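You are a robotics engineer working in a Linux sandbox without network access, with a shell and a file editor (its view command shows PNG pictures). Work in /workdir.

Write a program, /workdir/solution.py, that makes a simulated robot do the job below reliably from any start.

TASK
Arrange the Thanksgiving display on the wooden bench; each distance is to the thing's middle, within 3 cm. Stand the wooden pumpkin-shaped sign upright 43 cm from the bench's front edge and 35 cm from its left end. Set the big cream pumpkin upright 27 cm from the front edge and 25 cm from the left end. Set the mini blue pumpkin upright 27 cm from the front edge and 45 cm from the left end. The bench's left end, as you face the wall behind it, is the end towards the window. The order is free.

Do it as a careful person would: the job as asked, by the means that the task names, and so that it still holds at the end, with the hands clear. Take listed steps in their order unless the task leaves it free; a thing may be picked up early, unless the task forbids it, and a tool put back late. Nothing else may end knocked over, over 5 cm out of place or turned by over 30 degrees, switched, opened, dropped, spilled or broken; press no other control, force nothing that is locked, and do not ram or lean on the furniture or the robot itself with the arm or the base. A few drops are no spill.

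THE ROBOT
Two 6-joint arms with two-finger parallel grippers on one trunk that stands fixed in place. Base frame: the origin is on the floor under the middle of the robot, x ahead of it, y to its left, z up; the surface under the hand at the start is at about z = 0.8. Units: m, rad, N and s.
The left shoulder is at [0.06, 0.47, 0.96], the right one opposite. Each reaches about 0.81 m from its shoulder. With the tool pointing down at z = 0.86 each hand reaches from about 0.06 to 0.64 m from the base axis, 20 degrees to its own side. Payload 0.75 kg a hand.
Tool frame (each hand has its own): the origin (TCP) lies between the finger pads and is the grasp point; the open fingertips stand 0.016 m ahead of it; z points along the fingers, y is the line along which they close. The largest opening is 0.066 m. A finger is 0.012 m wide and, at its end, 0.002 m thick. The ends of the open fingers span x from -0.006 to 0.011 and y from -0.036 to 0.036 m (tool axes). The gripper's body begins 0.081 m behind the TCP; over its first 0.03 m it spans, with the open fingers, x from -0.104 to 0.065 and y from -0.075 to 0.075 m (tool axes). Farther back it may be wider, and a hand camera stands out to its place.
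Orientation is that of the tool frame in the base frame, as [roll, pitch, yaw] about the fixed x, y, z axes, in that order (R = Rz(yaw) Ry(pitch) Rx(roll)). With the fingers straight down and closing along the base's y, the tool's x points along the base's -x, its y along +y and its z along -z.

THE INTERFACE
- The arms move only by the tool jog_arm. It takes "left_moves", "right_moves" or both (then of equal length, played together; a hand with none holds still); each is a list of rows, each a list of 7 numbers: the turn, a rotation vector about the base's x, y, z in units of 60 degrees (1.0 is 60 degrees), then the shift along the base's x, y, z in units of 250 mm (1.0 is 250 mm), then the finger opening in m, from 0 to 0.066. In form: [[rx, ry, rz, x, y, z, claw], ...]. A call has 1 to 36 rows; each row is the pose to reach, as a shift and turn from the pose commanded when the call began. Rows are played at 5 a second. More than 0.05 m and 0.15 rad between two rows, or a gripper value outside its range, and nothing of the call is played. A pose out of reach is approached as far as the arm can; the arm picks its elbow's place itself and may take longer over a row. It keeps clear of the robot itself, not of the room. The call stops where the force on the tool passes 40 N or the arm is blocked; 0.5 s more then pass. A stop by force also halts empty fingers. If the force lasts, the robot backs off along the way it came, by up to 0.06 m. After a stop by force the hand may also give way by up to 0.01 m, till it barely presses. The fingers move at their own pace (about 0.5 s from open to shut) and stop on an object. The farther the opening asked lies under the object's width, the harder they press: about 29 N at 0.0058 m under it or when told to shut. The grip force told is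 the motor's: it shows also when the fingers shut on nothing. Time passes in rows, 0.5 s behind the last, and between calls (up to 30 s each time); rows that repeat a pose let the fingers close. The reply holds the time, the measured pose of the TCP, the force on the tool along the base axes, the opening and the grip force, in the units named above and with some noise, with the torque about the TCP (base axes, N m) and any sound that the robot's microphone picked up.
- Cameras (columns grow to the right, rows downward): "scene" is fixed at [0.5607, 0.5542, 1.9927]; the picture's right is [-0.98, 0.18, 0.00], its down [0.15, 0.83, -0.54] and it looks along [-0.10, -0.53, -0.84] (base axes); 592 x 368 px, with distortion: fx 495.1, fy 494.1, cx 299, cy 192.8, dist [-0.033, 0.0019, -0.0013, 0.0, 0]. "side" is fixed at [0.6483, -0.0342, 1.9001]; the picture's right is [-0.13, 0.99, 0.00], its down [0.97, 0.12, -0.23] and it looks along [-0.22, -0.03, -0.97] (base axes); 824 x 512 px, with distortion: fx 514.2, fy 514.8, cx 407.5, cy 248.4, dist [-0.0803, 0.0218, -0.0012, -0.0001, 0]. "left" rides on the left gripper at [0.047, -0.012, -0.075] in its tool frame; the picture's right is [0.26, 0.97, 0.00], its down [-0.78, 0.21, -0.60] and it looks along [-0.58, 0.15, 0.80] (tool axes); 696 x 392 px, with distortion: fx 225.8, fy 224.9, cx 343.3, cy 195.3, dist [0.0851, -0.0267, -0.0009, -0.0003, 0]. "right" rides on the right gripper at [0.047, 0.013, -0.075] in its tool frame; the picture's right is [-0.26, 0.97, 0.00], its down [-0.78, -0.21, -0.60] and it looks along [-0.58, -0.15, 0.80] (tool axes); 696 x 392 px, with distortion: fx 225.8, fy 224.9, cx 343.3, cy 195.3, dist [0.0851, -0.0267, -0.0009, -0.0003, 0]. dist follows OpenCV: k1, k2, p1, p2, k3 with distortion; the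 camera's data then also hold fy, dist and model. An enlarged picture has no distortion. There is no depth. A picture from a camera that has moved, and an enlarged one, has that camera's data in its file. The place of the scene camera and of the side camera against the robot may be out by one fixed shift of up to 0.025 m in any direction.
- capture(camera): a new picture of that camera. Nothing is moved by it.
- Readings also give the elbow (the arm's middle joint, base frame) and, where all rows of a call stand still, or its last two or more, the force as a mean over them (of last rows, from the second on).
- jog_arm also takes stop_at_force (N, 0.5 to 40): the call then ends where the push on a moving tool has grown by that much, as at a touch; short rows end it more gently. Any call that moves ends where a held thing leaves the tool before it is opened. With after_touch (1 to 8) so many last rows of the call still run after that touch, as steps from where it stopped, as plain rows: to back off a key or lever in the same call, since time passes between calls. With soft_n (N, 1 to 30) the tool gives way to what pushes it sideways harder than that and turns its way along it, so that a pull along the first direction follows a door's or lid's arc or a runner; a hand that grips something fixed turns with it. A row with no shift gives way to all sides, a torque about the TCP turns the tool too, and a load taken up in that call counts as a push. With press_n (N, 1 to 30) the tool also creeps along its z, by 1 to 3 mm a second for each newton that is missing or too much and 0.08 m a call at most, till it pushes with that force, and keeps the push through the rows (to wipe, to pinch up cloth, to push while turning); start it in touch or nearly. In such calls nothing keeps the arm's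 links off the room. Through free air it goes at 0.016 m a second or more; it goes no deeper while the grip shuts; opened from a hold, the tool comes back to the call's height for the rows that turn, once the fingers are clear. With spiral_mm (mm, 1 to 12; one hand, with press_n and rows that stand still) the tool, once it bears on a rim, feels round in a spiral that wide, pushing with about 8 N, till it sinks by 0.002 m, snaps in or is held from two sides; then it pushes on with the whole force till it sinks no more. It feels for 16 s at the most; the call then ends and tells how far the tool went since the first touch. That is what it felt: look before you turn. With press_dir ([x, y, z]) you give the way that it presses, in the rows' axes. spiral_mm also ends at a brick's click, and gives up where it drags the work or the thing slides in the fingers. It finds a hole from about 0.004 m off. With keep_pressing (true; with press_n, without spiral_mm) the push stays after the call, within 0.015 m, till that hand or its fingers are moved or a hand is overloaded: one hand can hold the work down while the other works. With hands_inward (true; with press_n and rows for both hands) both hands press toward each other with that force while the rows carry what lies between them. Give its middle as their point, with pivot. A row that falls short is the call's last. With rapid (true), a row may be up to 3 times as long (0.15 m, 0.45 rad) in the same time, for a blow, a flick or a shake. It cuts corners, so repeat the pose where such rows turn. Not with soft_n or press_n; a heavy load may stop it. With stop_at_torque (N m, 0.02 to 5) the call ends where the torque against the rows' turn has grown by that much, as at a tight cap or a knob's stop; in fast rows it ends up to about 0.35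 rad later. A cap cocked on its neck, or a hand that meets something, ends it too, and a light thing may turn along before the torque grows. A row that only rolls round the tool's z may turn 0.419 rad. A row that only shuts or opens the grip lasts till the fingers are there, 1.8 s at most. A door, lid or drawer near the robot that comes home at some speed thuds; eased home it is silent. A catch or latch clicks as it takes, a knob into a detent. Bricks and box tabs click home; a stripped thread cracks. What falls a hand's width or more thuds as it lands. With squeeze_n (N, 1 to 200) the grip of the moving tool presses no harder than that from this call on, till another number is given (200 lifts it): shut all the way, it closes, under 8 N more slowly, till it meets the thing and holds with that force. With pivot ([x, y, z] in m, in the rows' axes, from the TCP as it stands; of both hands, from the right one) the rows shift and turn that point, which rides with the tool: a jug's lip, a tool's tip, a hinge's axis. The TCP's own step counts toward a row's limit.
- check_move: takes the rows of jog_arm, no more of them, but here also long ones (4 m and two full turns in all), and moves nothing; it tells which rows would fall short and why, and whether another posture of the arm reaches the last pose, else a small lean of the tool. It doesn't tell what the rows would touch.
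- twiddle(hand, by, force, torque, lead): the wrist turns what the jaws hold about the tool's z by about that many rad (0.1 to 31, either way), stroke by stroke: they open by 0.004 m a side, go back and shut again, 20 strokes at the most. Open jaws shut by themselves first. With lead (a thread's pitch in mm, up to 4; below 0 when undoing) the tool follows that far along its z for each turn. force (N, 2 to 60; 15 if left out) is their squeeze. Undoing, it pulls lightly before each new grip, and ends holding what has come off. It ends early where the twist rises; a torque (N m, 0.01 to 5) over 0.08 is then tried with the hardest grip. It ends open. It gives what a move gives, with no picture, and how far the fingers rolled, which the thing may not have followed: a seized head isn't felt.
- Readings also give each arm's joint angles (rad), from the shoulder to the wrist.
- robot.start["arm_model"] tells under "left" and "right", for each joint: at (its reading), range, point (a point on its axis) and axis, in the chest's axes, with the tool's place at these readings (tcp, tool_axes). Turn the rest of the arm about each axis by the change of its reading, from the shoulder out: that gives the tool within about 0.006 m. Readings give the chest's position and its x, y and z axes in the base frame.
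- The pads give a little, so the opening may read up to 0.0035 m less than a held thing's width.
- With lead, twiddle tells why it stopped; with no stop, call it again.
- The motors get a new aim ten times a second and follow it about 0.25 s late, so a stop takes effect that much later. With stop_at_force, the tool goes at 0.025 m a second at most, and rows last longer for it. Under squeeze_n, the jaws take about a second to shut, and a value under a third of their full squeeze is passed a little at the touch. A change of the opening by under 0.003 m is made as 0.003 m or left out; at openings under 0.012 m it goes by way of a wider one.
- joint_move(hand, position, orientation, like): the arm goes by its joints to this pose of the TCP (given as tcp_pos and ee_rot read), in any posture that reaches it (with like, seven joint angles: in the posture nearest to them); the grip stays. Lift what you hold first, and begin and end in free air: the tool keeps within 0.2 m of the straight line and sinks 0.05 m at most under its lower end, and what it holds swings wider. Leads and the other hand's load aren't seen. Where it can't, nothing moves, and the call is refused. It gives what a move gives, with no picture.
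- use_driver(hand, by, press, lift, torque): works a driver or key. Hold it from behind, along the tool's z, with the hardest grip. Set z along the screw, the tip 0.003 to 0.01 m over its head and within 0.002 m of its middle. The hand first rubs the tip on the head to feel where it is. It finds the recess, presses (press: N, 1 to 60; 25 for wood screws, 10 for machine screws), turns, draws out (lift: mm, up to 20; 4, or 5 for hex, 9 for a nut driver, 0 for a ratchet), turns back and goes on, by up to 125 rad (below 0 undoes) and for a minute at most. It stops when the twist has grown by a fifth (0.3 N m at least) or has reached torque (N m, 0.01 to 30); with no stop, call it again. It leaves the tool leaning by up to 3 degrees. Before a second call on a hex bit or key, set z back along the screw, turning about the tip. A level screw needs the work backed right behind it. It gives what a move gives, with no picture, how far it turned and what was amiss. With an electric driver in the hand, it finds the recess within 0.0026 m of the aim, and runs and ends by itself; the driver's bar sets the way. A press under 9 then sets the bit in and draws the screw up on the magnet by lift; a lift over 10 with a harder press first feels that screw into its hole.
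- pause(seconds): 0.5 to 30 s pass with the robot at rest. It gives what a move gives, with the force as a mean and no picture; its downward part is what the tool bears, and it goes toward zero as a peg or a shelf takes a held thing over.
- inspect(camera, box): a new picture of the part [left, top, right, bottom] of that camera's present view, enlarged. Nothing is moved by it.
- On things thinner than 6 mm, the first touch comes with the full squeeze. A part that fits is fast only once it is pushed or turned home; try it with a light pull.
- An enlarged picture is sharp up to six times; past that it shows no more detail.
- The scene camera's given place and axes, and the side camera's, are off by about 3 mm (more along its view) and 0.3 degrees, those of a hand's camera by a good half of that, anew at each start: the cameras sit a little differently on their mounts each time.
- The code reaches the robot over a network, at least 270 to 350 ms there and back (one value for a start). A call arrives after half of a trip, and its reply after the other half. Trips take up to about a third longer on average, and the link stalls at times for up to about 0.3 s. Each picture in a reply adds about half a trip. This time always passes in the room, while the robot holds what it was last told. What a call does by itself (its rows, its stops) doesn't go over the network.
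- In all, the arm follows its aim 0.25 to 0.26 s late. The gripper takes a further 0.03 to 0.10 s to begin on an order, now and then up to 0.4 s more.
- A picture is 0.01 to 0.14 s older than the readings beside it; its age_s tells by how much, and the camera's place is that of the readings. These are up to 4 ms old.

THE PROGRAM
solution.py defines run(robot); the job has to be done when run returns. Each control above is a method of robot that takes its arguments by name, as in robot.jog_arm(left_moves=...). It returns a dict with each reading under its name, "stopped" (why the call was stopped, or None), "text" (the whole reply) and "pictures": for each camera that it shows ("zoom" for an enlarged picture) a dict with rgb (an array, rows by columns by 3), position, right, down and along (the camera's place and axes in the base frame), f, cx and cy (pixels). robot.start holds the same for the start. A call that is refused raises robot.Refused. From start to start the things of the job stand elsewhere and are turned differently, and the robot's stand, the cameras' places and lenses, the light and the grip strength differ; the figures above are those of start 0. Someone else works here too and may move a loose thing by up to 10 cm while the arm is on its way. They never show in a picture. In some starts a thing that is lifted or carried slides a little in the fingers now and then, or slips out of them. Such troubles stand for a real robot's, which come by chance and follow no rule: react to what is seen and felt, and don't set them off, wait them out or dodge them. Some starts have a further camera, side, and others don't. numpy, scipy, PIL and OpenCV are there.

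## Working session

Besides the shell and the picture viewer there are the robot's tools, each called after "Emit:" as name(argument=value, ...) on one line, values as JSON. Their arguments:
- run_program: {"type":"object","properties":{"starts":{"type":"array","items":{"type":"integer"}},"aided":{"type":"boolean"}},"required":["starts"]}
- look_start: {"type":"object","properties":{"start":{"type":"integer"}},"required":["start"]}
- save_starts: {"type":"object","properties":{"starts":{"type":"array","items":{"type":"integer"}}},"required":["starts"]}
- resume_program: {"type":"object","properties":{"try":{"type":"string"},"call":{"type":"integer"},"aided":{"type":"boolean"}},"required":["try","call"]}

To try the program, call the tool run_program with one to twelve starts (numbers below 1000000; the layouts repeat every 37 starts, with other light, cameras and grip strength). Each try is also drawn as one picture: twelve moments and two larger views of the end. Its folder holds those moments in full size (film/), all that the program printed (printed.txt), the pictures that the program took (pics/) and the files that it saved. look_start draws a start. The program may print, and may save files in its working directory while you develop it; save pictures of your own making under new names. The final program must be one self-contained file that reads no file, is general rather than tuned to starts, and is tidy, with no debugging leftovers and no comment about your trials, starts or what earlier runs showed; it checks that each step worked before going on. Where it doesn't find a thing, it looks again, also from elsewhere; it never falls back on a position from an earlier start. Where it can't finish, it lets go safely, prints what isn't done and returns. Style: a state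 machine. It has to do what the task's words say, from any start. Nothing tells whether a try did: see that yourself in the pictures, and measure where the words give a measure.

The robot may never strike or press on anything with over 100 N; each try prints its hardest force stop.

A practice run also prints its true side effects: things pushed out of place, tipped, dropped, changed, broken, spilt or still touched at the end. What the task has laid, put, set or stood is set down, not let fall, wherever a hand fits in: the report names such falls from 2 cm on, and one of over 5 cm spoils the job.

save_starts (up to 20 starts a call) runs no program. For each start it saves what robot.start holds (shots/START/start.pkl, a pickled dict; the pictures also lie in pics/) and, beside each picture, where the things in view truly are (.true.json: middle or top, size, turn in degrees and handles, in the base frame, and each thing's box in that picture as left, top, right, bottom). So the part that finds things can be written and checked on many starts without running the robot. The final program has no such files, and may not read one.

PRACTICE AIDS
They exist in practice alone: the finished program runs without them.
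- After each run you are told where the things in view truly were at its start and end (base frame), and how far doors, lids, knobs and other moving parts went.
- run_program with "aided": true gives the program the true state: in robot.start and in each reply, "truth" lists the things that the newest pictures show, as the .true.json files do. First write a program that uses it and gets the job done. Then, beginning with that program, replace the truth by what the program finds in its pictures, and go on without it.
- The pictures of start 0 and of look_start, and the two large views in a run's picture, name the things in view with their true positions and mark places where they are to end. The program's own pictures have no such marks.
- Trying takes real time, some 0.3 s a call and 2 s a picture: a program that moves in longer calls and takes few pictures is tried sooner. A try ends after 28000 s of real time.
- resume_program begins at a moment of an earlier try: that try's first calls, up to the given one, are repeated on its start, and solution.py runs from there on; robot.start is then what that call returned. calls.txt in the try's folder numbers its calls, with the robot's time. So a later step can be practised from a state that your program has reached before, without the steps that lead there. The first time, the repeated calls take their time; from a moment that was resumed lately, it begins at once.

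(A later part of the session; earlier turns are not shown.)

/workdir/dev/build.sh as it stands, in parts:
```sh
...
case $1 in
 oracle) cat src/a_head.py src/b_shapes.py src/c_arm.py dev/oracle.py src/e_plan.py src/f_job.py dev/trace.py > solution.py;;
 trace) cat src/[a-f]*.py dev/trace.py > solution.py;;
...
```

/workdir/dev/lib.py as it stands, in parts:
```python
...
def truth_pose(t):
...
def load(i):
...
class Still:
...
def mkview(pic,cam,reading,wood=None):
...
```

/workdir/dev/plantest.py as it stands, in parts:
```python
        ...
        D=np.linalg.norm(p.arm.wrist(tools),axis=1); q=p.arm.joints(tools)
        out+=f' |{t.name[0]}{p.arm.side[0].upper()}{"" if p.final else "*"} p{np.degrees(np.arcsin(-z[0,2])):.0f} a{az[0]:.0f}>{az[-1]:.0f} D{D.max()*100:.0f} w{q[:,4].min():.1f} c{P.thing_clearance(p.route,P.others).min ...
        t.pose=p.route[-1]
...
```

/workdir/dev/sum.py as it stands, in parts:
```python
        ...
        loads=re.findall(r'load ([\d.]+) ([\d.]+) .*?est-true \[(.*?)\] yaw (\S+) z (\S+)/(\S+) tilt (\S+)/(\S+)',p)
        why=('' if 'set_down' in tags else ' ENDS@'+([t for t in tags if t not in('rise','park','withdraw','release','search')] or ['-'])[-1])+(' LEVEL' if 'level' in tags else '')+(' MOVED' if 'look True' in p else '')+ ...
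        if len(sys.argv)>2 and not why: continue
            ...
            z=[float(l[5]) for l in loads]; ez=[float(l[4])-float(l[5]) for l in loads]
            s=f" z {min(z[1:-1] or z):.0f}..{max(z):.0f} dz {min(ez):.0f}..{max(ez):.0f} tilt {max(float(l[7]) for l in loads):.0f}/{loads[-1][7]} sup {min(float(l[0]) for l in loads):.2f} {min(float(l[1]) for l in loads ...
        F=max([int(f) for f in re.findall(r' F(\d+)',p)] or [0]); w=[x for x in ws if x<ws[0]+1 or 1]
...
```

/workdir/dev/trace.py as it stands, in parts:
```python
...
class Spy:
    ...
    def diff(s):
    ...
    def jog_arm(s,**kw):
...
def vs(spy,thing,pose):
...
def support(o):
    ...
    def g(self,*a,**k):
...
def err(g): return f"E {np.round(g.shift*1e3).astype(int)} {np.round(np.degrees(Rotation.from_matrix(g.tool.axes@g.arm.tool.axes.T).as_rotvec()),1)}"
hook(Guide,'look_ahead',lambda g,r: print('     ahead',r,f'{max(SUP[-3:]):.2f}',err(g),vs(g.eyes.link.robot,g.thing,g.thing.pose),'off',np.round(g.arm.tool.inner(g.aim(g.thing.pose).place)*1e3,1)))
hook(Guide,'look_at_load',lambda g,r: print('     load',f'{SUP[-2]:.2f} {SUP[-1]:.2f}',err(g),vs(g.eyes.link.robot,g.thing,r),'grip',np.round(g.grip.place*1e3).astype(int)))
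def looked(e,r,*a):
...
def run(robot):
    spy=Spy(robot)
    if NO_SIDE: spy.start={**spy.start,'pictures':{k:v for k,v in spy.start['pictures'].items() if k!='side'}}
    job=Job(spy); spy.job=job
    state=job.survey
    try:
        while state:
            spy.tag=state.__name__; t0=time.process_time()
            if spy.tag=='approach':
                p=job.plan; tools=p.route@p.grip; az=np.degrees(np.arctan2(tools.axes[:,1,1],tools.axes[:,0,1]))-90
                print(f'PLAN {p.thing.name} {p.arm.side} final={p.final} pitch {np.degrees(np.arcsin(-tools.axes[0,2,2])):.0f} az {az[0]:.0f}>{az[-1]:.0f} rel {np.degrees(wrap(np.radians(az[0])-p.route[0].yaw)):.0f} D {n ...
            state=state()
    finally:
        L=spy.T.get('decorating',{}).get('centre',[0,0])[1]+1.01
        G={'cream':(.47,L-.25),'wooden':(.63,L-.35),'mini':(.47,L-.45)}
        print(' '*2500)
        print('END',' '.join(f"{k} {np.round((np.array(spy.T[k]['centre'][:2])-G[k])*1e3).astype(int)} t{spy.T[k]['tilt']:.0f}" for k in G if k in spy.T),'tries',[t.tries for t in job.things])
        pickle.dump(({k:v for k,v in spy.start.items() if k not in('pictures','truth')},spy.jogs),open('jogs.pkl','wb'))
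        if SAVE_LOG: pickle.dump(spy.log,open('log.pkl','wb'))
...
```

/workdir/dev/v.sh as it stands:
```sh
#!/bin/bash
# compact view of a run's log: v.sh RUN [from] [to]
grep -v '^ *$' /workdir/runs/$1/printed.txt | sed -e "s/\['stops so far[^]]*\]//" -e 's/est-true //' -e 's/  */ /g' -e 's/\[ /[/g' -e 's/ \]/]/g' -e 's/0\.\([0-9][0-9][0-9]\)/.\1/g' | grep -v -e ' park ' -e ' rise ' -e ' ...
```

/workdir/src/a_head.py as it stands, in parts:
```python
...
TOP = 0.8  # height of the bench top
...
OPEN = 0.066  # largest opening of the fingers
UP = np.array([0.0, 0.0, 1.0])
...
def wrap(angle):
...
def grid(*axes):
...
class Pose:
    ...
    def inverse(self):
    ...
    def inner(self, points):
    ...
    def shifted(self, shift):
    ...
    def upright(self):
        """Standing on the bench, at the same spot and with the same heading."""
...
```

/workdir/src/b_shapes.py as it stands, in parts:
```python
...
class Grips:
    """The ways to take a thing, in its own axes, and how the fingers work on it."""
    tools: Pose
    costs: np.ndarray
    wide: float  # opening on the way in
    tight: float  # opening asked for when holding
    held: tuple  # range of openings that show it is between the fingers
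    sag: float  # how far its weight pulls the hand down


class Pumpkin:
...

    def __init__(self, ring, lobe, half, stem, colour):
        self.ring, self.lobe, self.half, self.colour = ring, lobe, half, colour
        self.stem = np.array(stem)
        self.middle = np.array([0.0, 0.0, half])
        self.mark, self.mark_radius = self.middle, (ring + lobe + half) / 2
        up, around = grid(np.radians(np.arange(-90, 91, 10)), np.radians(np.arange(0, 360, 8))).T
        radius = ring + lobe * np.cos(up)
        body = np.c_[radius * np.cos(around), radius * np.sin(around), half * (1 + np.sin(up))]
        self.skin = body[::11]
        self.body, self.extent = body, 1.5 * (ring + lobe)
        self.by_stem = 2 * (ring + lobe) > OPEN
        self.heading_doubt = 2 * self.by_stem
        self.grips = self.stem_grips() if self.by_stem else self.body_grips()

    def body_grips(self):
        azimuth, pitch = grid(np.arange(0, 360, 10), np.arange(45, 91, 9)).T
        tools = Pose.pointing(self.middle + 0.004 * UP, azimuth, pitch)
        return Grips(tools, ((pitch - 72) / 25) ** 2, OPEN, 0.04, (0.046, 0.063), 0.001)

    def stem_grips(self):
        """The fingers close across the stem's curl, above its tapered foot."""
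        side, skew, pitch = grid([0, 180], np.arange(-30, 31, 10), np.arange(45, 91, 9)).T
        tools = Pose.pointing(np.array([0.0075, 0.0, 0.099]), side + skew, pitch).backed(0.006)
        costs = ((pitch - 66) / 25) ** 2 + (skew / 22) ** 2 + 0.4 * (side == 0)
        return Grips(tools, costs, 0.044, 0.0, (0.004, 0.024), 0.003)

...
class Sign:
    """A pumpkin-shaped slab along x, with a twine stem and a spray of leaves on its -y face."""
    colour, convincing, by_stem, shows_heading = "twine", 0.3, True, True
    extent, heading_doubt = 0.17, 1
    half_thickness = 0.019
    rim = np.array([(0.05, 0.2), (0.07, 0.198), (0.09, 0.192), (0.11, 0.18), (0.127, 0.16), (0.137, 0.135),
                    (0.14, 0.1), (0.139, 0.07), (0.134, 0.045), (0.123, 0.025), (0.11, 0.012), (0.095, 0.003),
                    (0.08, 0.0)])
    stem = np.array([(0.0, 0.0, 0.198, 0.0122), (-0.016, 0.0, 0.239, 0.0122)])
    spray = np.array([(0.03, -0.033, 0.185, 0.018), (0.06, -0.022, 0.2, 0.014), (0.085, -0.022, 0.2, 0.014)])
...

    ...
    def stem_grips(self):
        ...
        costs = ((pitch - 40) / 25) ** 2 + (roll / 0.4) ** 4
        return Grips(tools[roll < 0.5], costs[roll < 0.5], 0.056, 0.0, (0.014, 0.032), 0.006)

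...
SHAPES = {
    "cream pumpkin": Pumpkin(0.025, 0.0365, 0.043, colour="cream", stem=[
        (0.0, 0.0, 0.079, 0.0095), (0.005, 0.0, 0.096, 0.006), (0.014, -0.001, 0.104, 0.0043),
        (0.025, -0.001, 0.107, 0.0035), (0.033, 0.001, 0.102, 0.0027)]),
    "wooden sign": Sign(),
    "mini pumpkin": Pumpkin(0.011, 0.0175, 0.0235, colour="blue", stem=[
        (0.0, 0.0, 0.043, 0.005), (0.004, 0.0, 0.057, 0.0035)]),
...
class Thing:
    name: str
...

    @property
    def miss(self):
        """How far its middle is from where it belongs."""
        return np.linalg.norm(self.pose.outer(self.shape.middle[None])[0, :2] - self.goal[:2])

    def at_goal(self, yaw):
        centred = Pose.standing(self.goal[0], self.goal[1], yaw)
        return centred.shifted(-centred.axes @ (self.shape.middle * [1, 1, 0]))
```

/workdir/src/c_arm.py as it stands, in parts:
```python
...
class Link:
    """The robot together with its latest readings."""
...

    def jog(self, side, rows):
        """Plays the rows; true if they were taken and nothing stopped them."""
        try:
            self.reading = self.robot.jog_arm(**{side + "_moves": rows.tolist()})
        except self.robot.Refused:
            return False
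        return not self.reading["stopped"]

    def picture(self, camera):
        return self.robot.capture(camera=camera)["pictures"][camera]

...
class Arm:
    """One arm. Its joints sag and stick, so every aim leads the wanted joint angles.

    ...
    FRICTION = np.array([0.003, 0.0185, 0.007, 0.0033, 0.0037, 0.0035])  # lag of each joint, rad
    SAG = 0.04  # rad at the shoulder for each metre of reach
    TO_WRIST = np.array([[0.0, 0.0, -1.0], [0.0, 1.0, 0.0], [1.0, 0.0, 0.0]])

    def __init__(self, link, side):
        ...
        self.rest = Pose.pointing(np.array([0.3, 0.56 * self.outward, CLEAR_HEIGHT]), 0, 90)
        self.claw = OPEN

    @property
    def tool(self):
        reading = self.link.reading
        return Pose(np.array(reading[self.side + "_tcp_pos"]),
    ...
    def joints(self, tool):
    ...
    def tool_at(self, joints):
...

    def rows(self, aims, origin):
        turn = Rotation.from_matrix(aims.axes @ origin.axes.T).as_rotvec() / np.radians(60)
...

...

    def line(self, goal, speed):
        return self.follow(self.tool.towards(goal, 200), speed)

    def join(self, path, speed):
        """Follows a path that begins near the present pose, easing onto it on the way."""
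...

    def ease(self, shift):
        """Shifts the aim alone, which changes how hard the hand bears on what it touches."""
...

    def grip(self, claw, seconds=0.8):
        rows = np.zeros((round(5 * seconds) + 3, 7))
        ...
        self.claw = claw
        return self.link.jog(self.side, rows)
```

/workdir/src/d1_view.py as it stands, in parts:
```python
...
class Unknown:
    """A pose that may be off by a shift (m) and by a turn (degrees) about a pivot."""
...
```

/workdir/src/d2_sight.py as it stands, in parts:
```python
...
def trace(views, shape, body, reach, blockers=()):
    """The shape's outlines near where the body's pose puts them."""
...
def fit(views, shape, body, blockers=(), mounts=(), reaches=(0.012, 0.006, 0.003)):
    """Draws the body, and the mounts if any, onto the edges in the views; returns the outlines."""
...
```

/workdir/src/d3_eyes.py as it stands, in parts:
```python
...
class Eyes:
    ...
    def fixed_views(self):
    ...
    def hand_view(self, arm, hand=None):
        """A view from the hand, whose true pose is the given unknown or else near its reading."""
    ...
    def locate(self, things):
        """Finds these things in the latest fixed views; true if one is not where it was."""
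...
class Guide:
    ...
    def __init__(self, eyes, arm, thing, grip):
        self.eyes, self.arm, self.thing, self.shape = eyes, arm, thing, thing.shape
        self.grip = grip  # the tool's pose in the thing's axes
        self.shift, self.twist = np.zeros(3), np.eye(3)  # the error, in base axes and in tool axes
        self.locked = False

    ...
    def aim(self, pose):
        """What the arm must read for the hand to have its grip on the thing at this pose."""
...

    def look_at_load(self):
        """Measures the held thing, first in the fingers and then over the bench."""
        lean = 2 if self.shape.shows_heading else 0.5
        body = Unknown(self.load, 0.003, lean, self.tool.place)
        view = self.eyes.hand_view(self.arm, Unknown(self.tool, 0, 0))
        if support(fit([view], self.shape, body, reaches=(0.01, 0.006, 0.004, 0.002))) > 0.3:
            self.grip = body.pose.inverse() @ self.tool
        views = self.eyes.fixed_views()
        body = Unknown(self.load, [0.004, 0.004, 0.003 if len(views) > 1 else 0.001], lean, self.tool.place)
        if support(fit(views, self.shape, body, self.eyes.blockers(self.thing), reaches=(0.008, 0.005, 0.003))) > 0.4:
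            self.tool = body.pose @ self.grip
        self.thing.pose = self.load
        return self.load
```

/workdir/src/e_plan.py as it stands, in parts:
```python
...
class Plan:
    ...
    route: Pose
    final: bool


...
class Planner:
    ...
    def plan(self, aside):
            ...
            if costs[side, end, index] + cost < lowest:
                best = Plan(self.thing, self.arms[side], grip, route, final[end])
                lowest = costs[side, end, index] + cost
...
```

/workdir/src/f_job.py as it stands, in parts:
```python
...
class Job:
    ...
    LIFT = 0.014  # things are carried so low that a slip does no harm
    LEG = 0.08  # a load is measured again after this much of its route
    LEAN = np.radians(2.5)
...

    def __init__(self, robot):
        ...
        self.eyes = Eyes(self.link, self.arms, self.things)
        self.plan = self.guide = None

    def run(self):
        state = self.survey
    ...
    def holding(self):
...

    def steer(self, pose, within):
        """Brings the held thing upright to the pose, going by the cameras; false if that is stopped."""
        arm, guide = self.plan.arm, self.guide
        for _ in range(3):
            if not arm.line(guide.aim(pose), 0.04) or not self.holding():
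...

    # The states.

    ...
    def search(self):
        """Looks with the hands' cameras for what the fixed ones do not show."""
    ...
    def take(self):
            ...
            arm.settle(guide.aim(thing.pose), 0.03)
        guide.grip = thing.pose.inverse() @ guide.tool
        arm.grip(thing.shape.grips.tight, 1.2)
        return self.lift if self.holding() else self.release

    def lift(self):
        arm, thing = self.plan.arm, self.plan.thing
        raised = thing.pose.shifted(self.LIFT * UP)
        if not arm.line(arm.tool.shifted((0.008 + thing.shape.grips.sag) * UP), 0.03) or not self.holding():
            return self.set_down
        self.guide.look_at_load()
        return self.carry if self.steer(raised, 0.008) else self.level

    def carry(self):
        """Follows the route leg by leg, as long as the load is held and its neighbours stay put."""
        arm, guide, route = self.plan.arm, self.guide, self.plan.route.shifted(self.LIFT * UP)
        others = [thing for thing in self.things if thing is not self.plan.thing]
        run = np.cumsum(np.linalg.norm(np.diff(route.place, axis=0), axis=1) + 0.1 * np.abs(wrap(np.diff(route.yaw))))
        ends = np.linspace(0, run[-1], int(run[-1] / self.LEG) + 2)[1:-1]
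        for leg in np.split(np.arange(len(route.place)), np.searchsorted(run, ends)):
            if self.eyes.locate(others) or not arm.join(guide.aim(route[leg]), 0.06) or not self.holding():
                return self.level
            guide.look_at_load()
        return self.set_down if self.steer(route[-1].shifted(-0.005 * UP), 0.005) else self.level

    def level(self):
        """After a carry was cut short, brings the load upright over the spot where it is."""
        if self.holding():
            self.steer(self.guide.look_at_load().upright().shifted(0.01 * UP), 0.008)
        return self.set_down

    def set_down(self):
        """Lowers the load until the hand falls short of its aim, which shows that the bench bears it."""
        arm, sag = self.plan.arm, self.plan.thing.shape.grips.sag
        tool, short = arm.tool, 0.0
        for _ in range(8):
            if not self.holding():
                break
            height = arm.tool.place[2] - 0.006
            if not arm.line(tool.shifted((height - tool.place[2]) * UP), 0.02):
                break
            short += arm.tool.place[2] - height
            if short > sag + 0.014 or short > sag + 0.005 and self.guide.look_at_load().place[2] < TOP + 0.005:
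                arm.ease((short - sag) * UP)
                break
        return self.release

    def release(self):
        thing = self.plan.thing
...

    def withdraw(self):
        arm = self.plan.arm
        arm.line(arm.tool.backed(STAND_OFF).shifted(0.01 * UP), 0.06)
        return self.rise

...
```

```bash
cd /workdir; dev/v.sh 016_start0 | awk '/PLAN cream/,/PLAN wooden/' | head -34; echo; dev/v.sh 016_start35 | awk '/PLAN cream/,/PLAN wooden/' | sed -n 1,36p; grep -h UNSEEN runs/016*/printed.txt | head -5
```

```text
PLAN cream pumpkin left final=True pitch 54 az -54>-59 rel -10 D .546 to [.469 .127] yaw -49
16 31s approach L [.299 .558 1.103] w44.0 F1 Fz-0 
17 39s approach L [0.29 -.029 1.097] w44.0 F8 Fz3 
20 44s approach L [.311 -.074 .979] w44.0 F6 Fz1 
 ahead True 0.58 E [7 -3 1] [2.1 0.1 -1.] [1 5 0] yaw 0 z 0/0 tilt 0/0 off [7.9 -5.9 89.3]
24 50s align L [.315 -0.09 .941] w44.0 F1 Fz-0 
 ahead True 0.56 E [7 -3 1] [2. 0.6 -1.1] [1 5 0] yaw 0 z 0/0 tilt 0/0 off [-1.5 -0.6 50.]
26 52s align L [.324 -.103 .922] w44.0 F2 Fz-1 
 ahead True 0.52 E [6 -3 1] [1.8 1. -1.1] [1 5 0] yaw 0 z 0/0 tilt 0/0 off [-1.3 0.2 24.8]
28 56s align L [.333 -.116 .903] w44.0 F9 Fz-2 
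 ahead True 0.50 E [5 -2 1] [1.6 1.1 -1.1] [1 5 0] yaw 0 z 0/0 tilt 0/0 off [-1.4 0.4 1.]
30 59s take L [.333 -.116 .905] w0.0 F3 Fz-0 stopped in row 7 (left hand): the held thing left the tool; the commanded pose is now the [cream [.339 -.128 .856] y-142 t0]
31 62s release L [.333 -.116 .905] w44.0 F3 Fz1 
32 67s withdraw L [.299 -0.07 0.98] w44.0 F7 Fz-4 
 study cream pumpkin 0.37 [1 6 0] yaw 2 z -0/0 tilt 0/0
PLAN cream pumpkin left final=True pitch 45 az -50>-85 rel 0 D .530 to [.469 .127] yaw -85
40 88s approach L [0.3 .558 1.104] w44.0 F1 Fz-1 
41 93s approach L [0.46 .271 1.102] w44.0 F17 Fz-8 
42 98s approach L [.297 -0.06 1.097] w44.0 F12 Fz-7 
45 103s approach L [0.3 -.076 .968] w44.0 F10 Fz-4 
 ahead True 0.47 E [5 0 -1] [-0.7 -0.2 0.3] [1 5 0] yaw 2 z 0/0 tilt 0/0 off [0.8 -3.3 89.3]
49 108s align L [.316 -.099 .941] w44.0 F11 Fz-2 [cream [.417 -.104 .856] y-142 t0]
 ahead False 0.19 E [5 0 -1] [-0.7 -0.2 0.3] [-77 -19 0] yaw 2 z 0/0 tilt 0/0 off [0.9 -0.9 49.9]
51 113s withdraw L [.276 -.052 1.012] w44.0 F13 Fz3 
 look True c [1 5 0] yaw 2 | w [3 7 0] yaw 0 | m [1 4 0] yaw -99
 study cream pumpkin 0.38 [1 5 0] yaw 1 z -0/0 tilt 0/0
PLAN cream pumpkin left final=True pitch 45 az -51>-66 rel 0 D .542 to [.469 .127] yaw -66
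59 132s approach L [0.3 .558 1.106] w44.0 F1 Fz1 
60 136s approach L [.476 .291 1.102] w44.0 F18 Fz-8 
61 141s approach L [.368 -0.03 1.098] w44.0 F5 Fz-3 
64 146s approach L [.382 -.051 .969] w44.0 F6 Fz2 
 ahead True 0.47 E [3 -1 -2] [0.7 -1.2 -1.1] [1 5 0] yaw 1 z -0/0 tilt 0/0 off [2.1 -4.1 88.6]
68 151s align L [.394 -.073 .939] w44.0 F0 Fz0 
 ahead True 0.48 E [2 -1 -2] [1.2 -1.8 -1.8] [1 5 0] yaw 2 z -0/0 tilt 0/0 off [-2.4 1.8 50.5]

PLAN cream pumpkin left final=True pitch 63 az 21>11 rel 0 D .498 to [.469 0.13] yaw 11
16 30s approach L [.298 .559 1.105] w44.0 F1 Fz0 
17 36s approach L [.313 .114 1.095] w44.0 F7 Fz-5 
20 41s approach L [.313 .113 .985] w44.0 F8 Fz1 
 ahead True 0.61 E [8 -6 -1] [-1.7 0.1 -1.7] [0 9 0] yaw -1 z -0/0 tilt 0/0 off [4.2 8.7 87.3]
24 46s align L [.322 .124 0.95] w44.0 F3 Fz-1 [cream [0.32 .033 .856] y-69 t0]
 ahead False 0.02 E [8 -6 -1] [-1.7 0.1 -1.7] [26 93 0] yaw 0 z -0/0 tilt 0/0 off [0.8 -0.7 50.8]
26 50s withdraw L [.285 .106 1.041] w44.0 F5 Fz1 
 look True c [1 9 0] yaw 0 | w [-1 10 0] yaw 0 | m [0 9 0] yaw -7
 study cream pumpkin 0.39 [1 9 0] yaw -0 z -0/0 tilt 0/0
PLAN cream pumpkin left final=True pitch 63 az 21>11 rel 0 D .508 to [.469 0.13] yaw 11
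33 66s approach L [.298 .558 1.106] w44.0 F4 Fz-3 
34 73s approach L [.269 .098 1.095] w44.0 F3 Fz-3 
37 78s approach L [.287 0.03 .985] w44.0 F1 Fz-0 
 ahead True 0.63 E [7 -5 0] [-2.3 0.2 -2.1] [1 9 0] yaw 1 z -0/0 tilt 0/0 off [3.6 6.9 88.8]
41 83s align L [.298 .039 .948] w44.0 F2 Fz-1 
 ahead True 0.54 E [5 -5 -1] [-2.4 0.6 -2.2] [1 9 0] yaw 1 z -0/0 tilt 0/0 off [-1.4 -1.2 49.1]
43 86s align L [.311 .043 .929] w44.0 F3 Fz-2 
 ahead True 0.51 E [3 -5 -1] [-2.6 0.6 -2.1] [1 9 0] yaw 1 z -0/0 tilt 0/0 off [-0.6 -0.3 26.9]
45 89s align L [.322 0.05 .905] w44.0 F4 Fz-2 
 ahead True 0.58 E [2 -5 -1] [-2.7 0.7 -1.9] [1 9 0] yaw 0 z -0/0 tilt 0/0 off [-1.4 -1.7 -0.3]
47 92s take L [.322 .049 .905] w11.0 F1 Fz-0 [cream [.321 .036 .856] y-69 t0]
48 94s lift L [.321 0.05 .911] w0.6 F8 Fz-2 stopped in row 4 (left hand): the held thing left the tool; the commanded pose is now the [cream [.324 .037 .856] y-69 t0]
49 97s release L [.321 .049 .911] w43.7 F8 Fz-1 
50 101s withdraw L [.283 .028 .996] w43.7 F1 Fz-0 
 study cream pumpkin 0.39 [1 9 0] yaw -2 z -0/0 tilt 0/0
PLAN cream pumpkin left final=True pitch 63 az 19>9 rel 0 D .504 to [.469 0.13] yaw 9
57 118s approach L [.299 0.56 1.103] w43.7 F3 Fz2 
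58 124s approach L [.272 .096 1.096] w43.7 F1 Fz-1 
61 130s approach L [0.29 .034 .984] w43.7 F3 Fz-2 
 ahead True 0.59 E [6 -6 0] [-2. 0.1 -1.8] [0 8 0] yaw -1 z -0/0 tilt 0/0 off [2.6 7.7 88.2]
65 134s align L [.302 .046 0.95] w43.7 F13 Fz-5 
 ahead True 0.55 E [5 -6 -1] [-2.1 0.6 -1.9] [0 8 0] yaw -1 z -0/0 tilt 0/0 off [0.6 -2.5 50.]
67 137s align L [.314 .047 .927] w43.7 F2 Fz-1 
 ahead True 0.53 E [3 -6 -1] [-2.4 0.6 -1.9] [0 8 0] yaw -1 z -0/0 tilt 0/0 off [-1. 0.2 25.9]
69 140s align L [.325 .054 .905] w43.7 F15 Fz-3 
     look False c  [2 5 0] yaw -3 | w  [3 6 0] yaw 0 | m UNSEEN [3 4 0] yaw -99
     look False c  [-10  -2   0] yaw -4 | w  [-13  -3  -2] yaw 1 | m UNSEEN [-12  -3   0] yaw 141
     look False c  [0 8 0] yaw -0 | w  [-2  7 -3] yaw 0 | m UNSEEN [-1  9  0] yaw -7
     look False c  [0 9 0] yaw -0 | w  [-1  7 -2] yaw -0 | m UNSEEN [-1  9  0] yaw -7
```

```bash
cd /workdir; cat > dev/t10.py <<'E'
from lib import *
# replays the hand views of a load, with several starts
def go(run,only):
    L=pickle.load(open(f'/workdir/runs/{run}/log.pkl','rb')); W={}; grip=None; prev=0
    for e in L:
        if e['cam'] not in W: W[e['cam']]=mkview(e['pic'],e['cam'],e['last']).wood
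        if e['cam'] not in('left','right') or not e['thing']: continue
        k=e['thing'].split()[0]
        if k not in only: continue
        sh=SHAPES[e['thing']]; tool=Arm(Link(Still(e['last'])),e['cam']).tool
        if e['tag']=='take':
            v=mkview(e['pic'],e['cam'],e['last'],W[e['cam']]); best=[]
            for s in grid(*[[-.01,.01]]*3):
                b=Unknown(truth_pose(e['truth'][k]).shifted(s),.012,3,tool.place); best.append((support(fit([v],sh,b,reaches=(.012,.007,.004,.003,.002))),b.pose))
            grip=max(best,key=lambda b:b[0])[1].inverse()@tool; ref=None; print(f'\n{run[-7:]} {k} {e["n"]}',end=' ')
        elif e['tag'] in('lift','carry','level','set_down') and grip:
            v=mkview(e['pic'],e['cam'],e['last'],W[e['cam']]); load=tool@grip.inverse(); lean=2 if sh.shows_heading else .5; R=[]
            for drop,pen,reach in((0,0,(.01,.006,.004,.002)),(.007,.04,(.016,.01,.006,.004,.002)),(.014,.04,(.016,.01,.006,.004,.002))):
                b=Unknown(load.shifted(-drop*UP),.003+drop/3,lean,tool.place); R.append((support(fit([v],sh,b,reaches=reach))-pen,b.pose,drop))
            s,P,d=max(R,key=lambda r:r[0])
            if s>.27: grip=P.inverse()@tool
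            m=grip.inner(sh.middle); ref=m if ref is None else ref
            print(f"{s*100:.0f}{'*' if d else ''}/{np.linalg.norm(m-ref)*1e3:.0f}",end=' ')
for r in sorted(glob.glob(f'/workdir/runs/{sys.argv[2]}*/log.pkl')): go(r.split('/')[-2],sys.argv[1].split(','))
E
python3 dev/t10.py cream,wooden,mini 016 2>&1 | cut -c1-200;  python3 dev/t10.py cream,wooden 014_start[1359] 2>&1 | cut -c1-200
```

```text
_start0 cream 29 
_start0 cream 73 46/0 44/0 45/1 46/1 47/1 45/1 45/1 46/1 47/1 
_start0 wooden 136 49/0 48/0 52/1 51/1 47/1 44/1 48/2 47/1 
_start0 wooden 196 38/0 42/2 42/4 37/4 39/4 37/6 37/5 43/5 
_start0 wooden 256 36/0 38/3 40/4 41/6 41/5 40/6 43/6 43/6 41/8 
_start0 mini 317 65/0 66/0 67/0 66/0 67/0 66/0 66/0 
start15 cream 29 58/0 56/0 45*/17 48/18 23/18 22/18 31*/35 35/36 37/36 36/37 34/37 
start15 cream 101 61/0 62/0 60/0 61/0 54/1 52/0 56/1 
start15 wooden 155 45/0 54/3 54/4 50/9 47*/11 46/11 42*/12 44/13 42*/14 47/13 
start15 mini 219 55/0 57/0 60/1 61/0 60/0 59/1 59/1 58/1 
start19 cream 29 56/0 57/1 56/1 58/1 54/2 57/2 56/3 
start19 wooden 84 54/0 48/3 45/2 53/1 56/1 52/2 57/2 
start19 mini 137 65/0 66/0 64/0 64/0 64/0 63/0 
_start2 cream 42 56/0 57/1 58/2 58/2 58/2 58/3 58/3 56/3 
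_start2 wooden 101 52/0 54/1 51/1 46/1 52*/2 49/2 51/2 50/2 56/2 56/1 
_start2 wooden 169 40/0 43/1 42/3 43/3 44/4 44/4 46/5 44/5 
_start2 wooden 228 40/0 43/3 42/4 41*/5 45/5 45/6 44/5 40/6 
_start2 mini 285 66/0 66/0 66/0 66/0 65/1 65/0 
start28 cream 29 48/0 48/0 46/1 48/1 48/1 48/1 43/1 
start28 wooden 85 31*/0 38/3 37/4 40/5 41/4 41/7 44/8 45/7 
start28 mini 152 56/0 57/1 58/0 59/0 54/0 52/1 52/1 52/1 
start35 cream 46 
start35 cream 70 55/0 56/1 56/1 56/2 56/2 56/2 56/1 
start35 wooden 125 52*/0 55/2 52/2 48/2 48/2 42/2 40/4 43/4 
start35 wooden 185 44/0 51/2 52/2 52/3 52/3 28/3 38/3 36/3 39/5 
start35 mini 247 66/0 66/1 66/0 66/0 66/0 64/0 

_start1 cream 29 31/0 31/2 33/2 31/3 34/2 37/3 40/3 38/4 
_start1 wooden 87 46/0 47/1 46/1 47/2 47/6 45/7 40/7 49/8 
_start1 wooden 146 37*/0 42/3 47*/3 49/6 43/6 45*/6 43/5 46/5 
_start3 cream 29 55/0 55/1 55/1 55/1 55/2 56/1 56/1 57/0 
_start3 wooden 87 38/0 37/9 43/13 49/16 40/18 44/19 34*/33 40/37 38/41 40/44 42/47 41*/50 47/51 
_start5 cream 29 62/0 61/0 61/0 61/0 62/1 60/4 55/6 48/6 48/6 54/5 
_start5 wooden 96 35/0 35/1 37/2 35/4 36/4 37/4 41/4 39/4 32*/12 34/13 31/15 31/14 34/16 31/16 29/18 31/20 
_start9 cream 29 52/0 54/1 55/2 
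_start9 wooden 65 45/0 38/1 43*/5 44/6 48/7 47/7 46/7 
```

```bash
cd /workdir; python3 - <<'E'
def sub(f,a,b):
    s=open(f).read(); assert s.count(a)==1,(f,a,s.count(a)); open(f,'w').write(s.replace(a,b))
def between(f,a,b,new):
    s=open(f).read(); i=s.index(a); j=s.index(b,i); open(f,'w').write(s[:i]+new+s[j:])
B='src/b_shapes.py'
sub(B,"    sag: float  # how far its weight pulls the hand down\n","")
sub(B,"(0.046, 0.063), 0.001)","(0.046, 0.063))")
sub(B,"(0.004, 0.024), 0.003)","(0.004, 0.024))")
sub(B,"(0.014, 0.032), 0.006)","(0.014, 0.032))")
sub(B,'''stem, colour):
        self.ring, self.lobe, self.half, self.colour = ring, lobe, half, colour''','''stem, colour, mass):
        self.ring, self.lobe, self.half, self.colour, self.mass = ring, lobe, half, colour, mass''')
sub(B,'colour="cream", stem','colour="cream", mass=0.28, stem')
sub(B,'colour="blue", stem','colour="blue", mass=0.05, stem')
sub(B,"    extent, heading_doubt = 0.17, 1\n","    extent, heading_doubt, mass = 0.17, 1, 0.55\n")

C='src/c_arm.py'
between(C,'    def jog(self, side, rows):','    def picture(','''    def jog(self, side, rows):
        """Plays the rows; false if they were refused."""
        try:
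            self.reading = self.robot.jog_arm(**{side + "_moves": rows.tolist()})
        except self.robot.Refused:
            return False
        return True

''')
sub(C,'''    SAG = 0.04  # rad at the shoulder for each metre of reach
''','''    SAG = 0.04  # rad at the shoulder for each metre of reach
    LOAD_SAG, LOAD_FRICTION = 0.055, 0.7  # sag, and share of friction, that each kilogram adds
''')
sub(C,'''        self.claw = OPEN

''','''        self.claw = OPEN
        self.load = 0.0  # kg in the hand
        self.sag = self.SAG  # the sag that the present aim allows for

''')
between(C,'    def rows(self, aims, origin):','    def line(self','''    def jog(self, rows):
        """True if the rows were played to their end. A stop resets the aim to where the hand is."""
        taken = self.link.jog(self.side, rows)
        if taken and self.link.reading["stopped"]:
            self.sag = 0.0
            return False
        return taken

    def reach(self, tool):
        return np.linalg.norm((tool.place - self.shoulder)[..., :2], axis=-1)

    def follow(self, path, speed):
        """Moves smoothly along dense poses that begin at the present one; true if it got through."""
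        q = np.unwrap(self.joints(path), axis=0)
        turns = Rotation.from_matrix(path.axes[1:] @ np.swapaxes(path.axes[:-1], 1, 2)).magnitude()
        length = max(np.linalg.norm(np.diff(path.place, axis=0), axis=1).sum(), 0.3 * turns.sum())
        t = np.r_[0, np.linspace(0, 1, max(3, int(1.5 * length / (0.2 * speed)) + 2)), 1, 1, 1]
        index = np.round((3 * t ** 2 - 2 * t ** 3) * (len(q) - 1)).astype(int)

        # The first aim is the present one. The last one gives up the lead, so that the joints rest unstrained.
        lead = np.clip(np.gradient(q, axis=0)[index] * len(q) / 0.003, -1, 1)
        lead[[0, -1]] = 0
        sag = np.interp(np.arange(len(t)), [0, 4], [self.sag, self.SAG + self.LOAD_SAG * self.load])
        q = q[index] + self.FRICTION * (1 + self.LOAD_FRICTION * self.load) * lead
        q[:, 1] -= sag * self.reach(path)[index]
        aims = self.tool_at(q)
        for part in np.array_split(np.arange(1, len(t)), len(t) // 36 + 1):
            origin = aims[part[0] - 1]
            turn = Rotation.from_matrix(aims.axes[part] @ origin.axes.T).as_rotvec() / np.radians(60)
            if not self.jog(np.c_[turn, (aims.place[part] - origin.place) / 0.25, np.full(len(part), self.claw)]):
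                return False
            self.sag = sag[-1]
        return True

''')
between(C,'    def ease(self, shift):','    def grip(self','''    def unload(self, short):
        """Hands the load over to the bench, which has kept the hand this far above its aim."""
        rise = short - (self.sag - self.SAG) * self.reach(self.tool) ** 2
        self.load, self.sag = 0.0, self.SAG
        return self.jog(np.array([[0, 0, 0, 0, 0, share * rise / 0.25, self.claw] for share in (0.3, 0.7, 1)]))

''')
sub(C,"        return self.link.jog(self.side, rows)\n","        return self.jog(rows)\n")

E3='src/d3_eyes.py'
sub(E3,'''        self.grip = grip  # the tool's pose in the thing's axes
''','''        self.grip = self.taken = grip  # the tool's pose in the thing's axes: now, and as it took hold
''')
between(E3,'    def look_at_load(self):','        views = self.eyes.fixed_views()','''    def look_at_load(self):
        """Measures the held thing in the fingers and over the bench; false if it has slid or is lost."""
        lean = 2 if self.shape.shows_heading else 0.5
        view = self.eyes.hand_view(self.arm, Unknown(self.tool, 0, 0))
        fits = []
        for drop in (0, 0.007, 0.014):
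            body = Unknown((self.tool @ self.taken.inverse()).shifted(-drop * UP), 0.003 + drop / 3, lean, self.tool.place)
            outlines = fit([view], self.shape, body, reaches=(0.01 + drop / 2, 0.01, 0.006, 0.004, 0.002))
            fits.append((support(outlines) - 0.04 * (drop > 0), body.pose))
        score, pose = max(fits, key=lambda found: found[0])
        if score > 0.25:
            self.grip = pose.inverse() @ self.tool
''')
sub(E3,'''        self.thing.pose = self.load
        return self.load
''','''        self.thing.pose = self.load
        return score > 0.25 and np.linalg.norm(self.grip.place - self.taken.place) < 0.01
''')

F='src/f_job.py'
sub(F,"    LEG = 0.08 ","    LEG = 0.06 ")
sub(F,"        self.plan = self.guide = None\n","        self.plan = self.guide = None\n        self.legs = 0  # legs of the route that may still be tried\n")
between(F,'    def steer(self','    # The states.','''    def load_secure(self):
        return self.holding() and self.guide.look_at_load()

    def steer(self, pose, within):
        """Brings the held thing upright to the pose, going by the cameras; false if the hold is lost."""
        for _ in range(4):
            now = self.guide.load
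            if np.linalg.norm(now.place - pose.place) < within and now.tilt < self.LEAN:
                break
            self.plan.arm.line(self.guide.aim(pose), 0.04)
            if not self.load_secure():
                return False
        return True

''')
sub(F,"        guide.grip = thing.pose.inverse() @ guide.tool\n","        guide.grip = guide.taken = thing.pose.inverse() @ guide.tool\n")
between(F,'    def lift(self):','    def release(self):','''    def lift(self):
        arm = self.plan.arm
        arm.load = self.plan.thing.shape.mass
        arm.line(arm.tool.shifted(self.LIFT * UP), 0.03)
        self.legs = self.plan.run[-1] // self.LEG + 5
        return self.carry if self.load_secure() else self.level

    def carry(self):
        """Follows the next leg of the route, as long as the load is secure and its neighbours stay put."""
        plan, guide = self.plan, self.guide
        others = [thing for thing in self.things if thing is not plan.thing]
        route = plan.route.shifted(self.LIFT * UP)
        here = np.argmin(travel(route, guide.load))
        self.legs -= 1
        if self.legs < 0 or not self.steer(route[here], 0.008) or self.eyes.locate(others):
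            return self.level
        left = plan.run[-1] - plan.run[here]
        if left > 0.005:
            leg = route[here:np.searchsorted(plan.run, plan.run[here] + left / np.ceil(left / self.LEG)) + 1]
            arrived = plan.arm.join(guide.aim(leg), 0.05) and left <= self.LEG
            if not self.load_secure():
                return self.level
            if not arrived:
                return self.carry
        return self.set_down if self.steer(route[-1].shifted(-0.004 * UP), 0.006) else self.level

    def level(self):
        """After a carry was cut short, brings the load upright over the spot where it is."""
        self.guide.taken = self.guide.grip
        if self.holding():
            self.steer(self.guide.load.upright().shifted(0.008 * UP), 0.01)
        return self.set_down

    def set_down(self):
        """Lowers the load until the hand falls short of its aim, which shows that the bench bears it."""
        arm, guide = self.plan.arm, self.guide
        tool, short = arm.tool, 0.0
        for _ in range(8):
            height = arm.tool.place[2] - 0.006
            if not self.holding() or short > 0.016 or short > 0.005 and self.touches_down():
                break
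            if arm.line(tool.shifted((height - tool.place[2]) * UP), 0.02):
                short += arm.tool.place[2] - height
            else:
                short = 0.0
        arm.unload(short)
        return self.release

''')
sub(F,'''    def steer(self''','''    def touches_down(self):
        self.guide.look_at_load()
        return self.guide.load.place[2] < TOP + 0.004

    def steer(self''')
sub(F,"        arm, guide = self.plan.arm, self.guide\n        tool, short","        arm = self.plan.arm\n        tool, short")

P='src/e_plan.py'
sub(P,'''    final: bool
''','''
    @property
    def run(self):
        """The travel from the route's start to each of its poses."""
        return np.r_[0, np.cumsum(travel(self.route[:-1], self.route[1:]))]


def travel(first, second):
    """How far apart standing poses are, with a turn counted as the way of a point 0.1 m out."""
    return np.linalg.norm(second.place - first.place, axis=-1) + 0.1 * np.abs(wrap(second.yaw - first.yaw))
''')
sub(P,"grip, route, final[end])","grip, route)")
T='dev/trace.py'
sub(T,"final={p.final}","final={np.linalg.norm(p.route[-1].place-p.thing.goal)<.02}")
sub(T,"print('     load',f'{SUP[-2]:.2f} {SUP[-1]:.2f}',err(g),vs(g.eyes.link.robot,g.thing,r),'grip',np.round(g.grip.place*1e3).astype(int))","print('     load',f'{max(SUP[-4:-1]):.2f} {SUP[-1]:.2f}',err(g),vs(g.eyes.link.robot,g.thing,g.load),'grip',np.round(g.grip.place*1e3).astype(int),f'slid {np.linalg.norm(g.grip.place-g.taken.place)*1e3:.0f}','' if r else 'INSECURE')")
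sub('dev/sum.py',"+(' SEARCH'","+(' INSECURE' if 'INSECURE' in p else '')+(' SEARCH'")
sub('dev/sum.py',"(' UNSEEN' if 'UNSEEN' in p else '')","(' UNSEEN' if re.search('[cw] UNSEEN',p) else '')")
sub('dev/sum.py','''{min(float(l[1]) for l in loads):.2f}"''','''{min(float(l[1]) for l in loads):.2f} slid {max(int(x) for x in re.findall(r'slid (\\d+)',p) or [0])} n{len(loads)}"''')
sub('dev/plantest.py','{"" if p.final else "*"}','{"" if np.linalg.norm(p.route[-1].place-t.goal)<.02 else "*"}')
E
dev/build.sh trace
```

```text
1455 solution.py
```

Emit:
run_program(starts=[15,0,35,2,5,7], aided=true)

```text
start 15: the program ran to its end; ended at 415 s after 232 calls; force stops 0; side effects: none; picture: runs/017_start15/film.png
truly, at the start (base frame, m): wooden pumpkin sign middle [0.553, -0.364, 0.922], turned 0.0 degrees; decorating bench middle [0.666, -0.69, 0.4], turned 0.0 degrees; cream pumpkin middle [0.329, -0.153, 0.856], turned -159.0 degrees; mini pumpkin middle [0.33, -0.364, 0.83], turned -147.0 degrees
truly, at the end (base frame, m): wooden pumpkin sign middle [0.633, -0.029, 0.922], turned 61.0 degrees; decorating bench middle [0.666, -0.69, 0.4], turned 0.0 degrees; cream pumpkin middle [0.468, 0.071, 0.856], turned -162.0 degrees; mini pumpkin middle [0.464, -0.132, 0.83], turned -146.0 degrees
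                                                                                                                                                                                                                                                                                                                                                                                                                                                                                                                                                                                                                                                                                                                                                                                                                                                                                                                                                                                                                                                                                                                                                                                                                                                                                                                                                                                                                                                                                                                                                                                                                                                                                                                                                                                                                                                                                                                                                                                                                                                                                                                                                                                                                                                                                                                                                                                                                                                                                                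                              
END cream [-2  1] t0 wooden [3 1] t1 mini [-6 -2] t0 tries [2, 1, 1]

start 0: the program ran to its end; ended at 583 s after 356 calls; force stops 7, the hardest at 40 N; side effects: none; picture: runs/017_start0/film.png
truly, at the start (base frame, m): wooden pumpkin sign middle [0.653, -0.275, 0.922], turned 0.0 degrees; decorating bench middle [0.666, -0.64, 0.4], turned 0.0 degrees; cream pumpkin middle [0.335, -0.121, 0.856], turned -134.0 degrees; mini pumpkin middle [0.347, -0.266, 0.83], turned 69.0 degrees; tall foam gourd middle [0.35, -1.0, 0.869], turned 0.0 degrees
truly, at the end (base frame, m): wooden pumpkin sign middle [0.63, 0.019, 0.922], turned 13.0 degrees; decorating bench middle [0.666, -0.64, 0.4], turned 0.0 degrees; cream pumpkin middle [0.466, 0.121, 0.856], turned -136.0 degrees; mini pumpkin middle [0.471, -0.076, 0.83], turned 81.0 degrees
truly, parts that move: lantern door turns from 0 (shut) to 120 (open) degrees: 0 at the start, 0 to 0 on the way, 0 at the end
                                                                                                                                                                                                                                                                                                                                                                                                                                                                                                                                                                                                                                                                                                                                                                                                                                                                                                                                                                                                                                                                                                                                                                                                                                                                                                                                                                                                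                                                                                                                                                                                                                                                                                                                                                                                                                                                                                                                                                                                                                                                                                                                                                                                                                                                                                                                                                                                                                                                                                                                              
END cream [-4  1] t0 wooden [ 0 -1] t1 mini [1 4] t0 tries [2, 3, 1]

start 35: the program ran to its end; ended at 2059 s after 1114 calls; force stops 12, the hardest at 40 N; side effects: none; picture: runs/017_start35/film.png
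truly, at the start (base frame, m): wooden pumpkin sign middle [0.66, -0.085, 0.922], turned 0.0 degrees; decorating bench middle [0.666, -0.64, 0.4], turned 0.0 degrees; cream pumpkin middle [0.346, 0.117, 0.856], turned -68.0 degrees; mini pumpkin middle [0.367, -0.076, 0.83], turned -23.0 degrees
truly, at the end (base frame, m): wooden pumpkin sign middle [0.604, -0.051, 0.922], turned -1.0 degrees; decorating bench middle [0.666, -0.64, 0.4], turned 0.0 degrees; cream pumpkin middle [0.468, 0.122, 0.856], turned -90.0 degrees; mini pumpkin middle [0.337, -0.08, 0.83], turned 1.0 degrees
                                                                                                                                                                                                                                                                                                                                                                                                                                                                                                                                                                                                                                                                                                                                                                                                                                                                                                                                                                                                                                                                                                                                                                                                                                                                                                                                                                                                                                                                                                                                                                                                                                                                                                                                                                                                                                                                       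                                                                                                                                                                                                                                                                                                                                                                                                                                                                                                                                                                                                                                             
END cream [-2  2] t0 wooden [-26 -71] t1 mini [-133    0] t0 tries [2, 16, 16]

start 2: the program ran to its end; ended at 574 s after 419 calls; force stops 24, the hardest at 40 N; side effects: none; picture: runs/017_start2/film.png
truly, at the start (base frame, m): wooden pumpkin sign middle [0.647, -0.174, 0.922], turned 0.0 degrees; decorating bench middle [0.666, -0.64, 0.4], turned 0.0 degrees; cream pumpkin middle [0.392, 0.014, 0.856], turned -117.0 degrees; mini pumpkin middle [0.412, -0.137, 0.83], turned -171.0 degrees
truly, at the end (base frame, m): wooden pumpkin sign middle [0.631, 0.013, 0.922], turned 11.0 degrees; decorating bench middle [0.666, -0.64, 0.4], turned 0.0 degrees; cream pumpkin middle [0.467, 0.124, 0.856], turned -122.0 degrees; mini pumpkin middle [0.467, -0.081, 0.83], turned -172.0 degrees
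                                                                                                                                                                                                                                                                                                                                                                                                                                                                                                                                                                                                                                                                                                                                                                                                                                                                                                                                                                                                                                                                                                                                                                                                                                                                                                                                                                                                                                                                                                                                                                                                                                                                                                                                                                                                                                                                                                                                                                                                                                                                                                                                                                                                                                                                                                                                                                                                                                                                                                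                            
END cream [-3  4] t0 wooden [ 1 -7] t1 mini [-3 -1] t0 tries [1, 3, 1]

start 5: the program ran to its end; ended at 469 s after 265 calls; force stops 0; side effects: none; picture: runs/017_start5/film.png
truly, at the start (base frame, m): wooden pumpkin sign middle [0.626, -0.424, 0.922], turned 0.0 degrees; decorating bench middle [0.666, -0.69, 0.4], turned 0.0 degrees; cream pumpkin middle [0.371, -0.227, 0.856], turned 88.0 degrees; mini pumpkin middle [0.392, -0.44, 0.83], turned -110.0 degrees
truly, at the end (base frame, m): wooden pumpkin sign middle [0.636, -0.03, 0.922], turned 62.0 degrees; decorating bench middle [0.666, -0.69, 0.4], turned 0.0 degrees; cream pumpkin middle [0.456, 0.074, 0.856], turned 140.0 degrees; mini pumpkin middle [0.468, -0.129, 0.83], turned -115.0 degrees
truly, parts that move: lantern door turns from 0 (shut) to 120 (open) degrees: 0 at the start, 0 to 0 on the way, 0 at the end
                                                                                                                                                                                                                                                                                                                                                                                                                                                                                                                                                                                                                                                                                                                                                                                                                                                                                                                                                                                                                                                                                                                                                                                                                                                                                                                                                                                                                                                                                    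                                                                                                                                                                                                                                                                                                                                                                                                                                                                                                                                                                                                                                                                                                                                                                                                                                                                                                                                                                                                                                        
END cream [-14   4] t0 wooden [6 0] t1 mini [-2  1] t0 tries [1, 2, 2]

start 7: the program ran to its end; ended at 479 s after 266 calls; force stops 0; side effects: none; picture: runs/017_start7/film.png
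truly, at the start (base frame, m): wooden pumpkin sign middle [0.589, -0.39, 0.922], turned 0.0 degrees; decorating bench middle [0.666, -0.69, 0.4], turned 0.0 degrees; cream pumpkin middle [0.369, -0.18, 0.856], turned 27.0 degrees; mini pumpkin middle [0.346, -0.396, 0.83], turned 138.0 degrees
truly, at the end (base frame, m): wooden pumpkin sign middle [0.633, -0.032, 0.922], turned 60.0 degrees; decorating bench middle [0.666, -0.69, 0.4], turned 0.0 degrees; cream pumpkin middle [0.468, 0.073, 0.856], turned 33.0 degrees; mini pumpkin middle [0.463, -0.128, 0.83], turned 135.0 degrees
truly, parts that move: lantern door turns from 0 (shut) to 120 (open) degrees: 0 at the start, 0 to 0 on the way, 0 at the end
                                                                                                                                                                                                                                                                                                                                                                                                                                                                                                                                                                                                                                                                                                                                                                                                                                                                                                                                                                                                                                                                                                                                                                                                                                                                                                                                                                                                                                                                                                                                                                                                                                                                                                                                      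                                                                                                                                                                                                                                                                                                                                                                                                                                                                                                                                                                                                                                                                                                                                                                                      
END cream [-2  3] t0 wooden [ 3 -2] t1 mini [-7  2] t0 tries [4, 1, 1]
```

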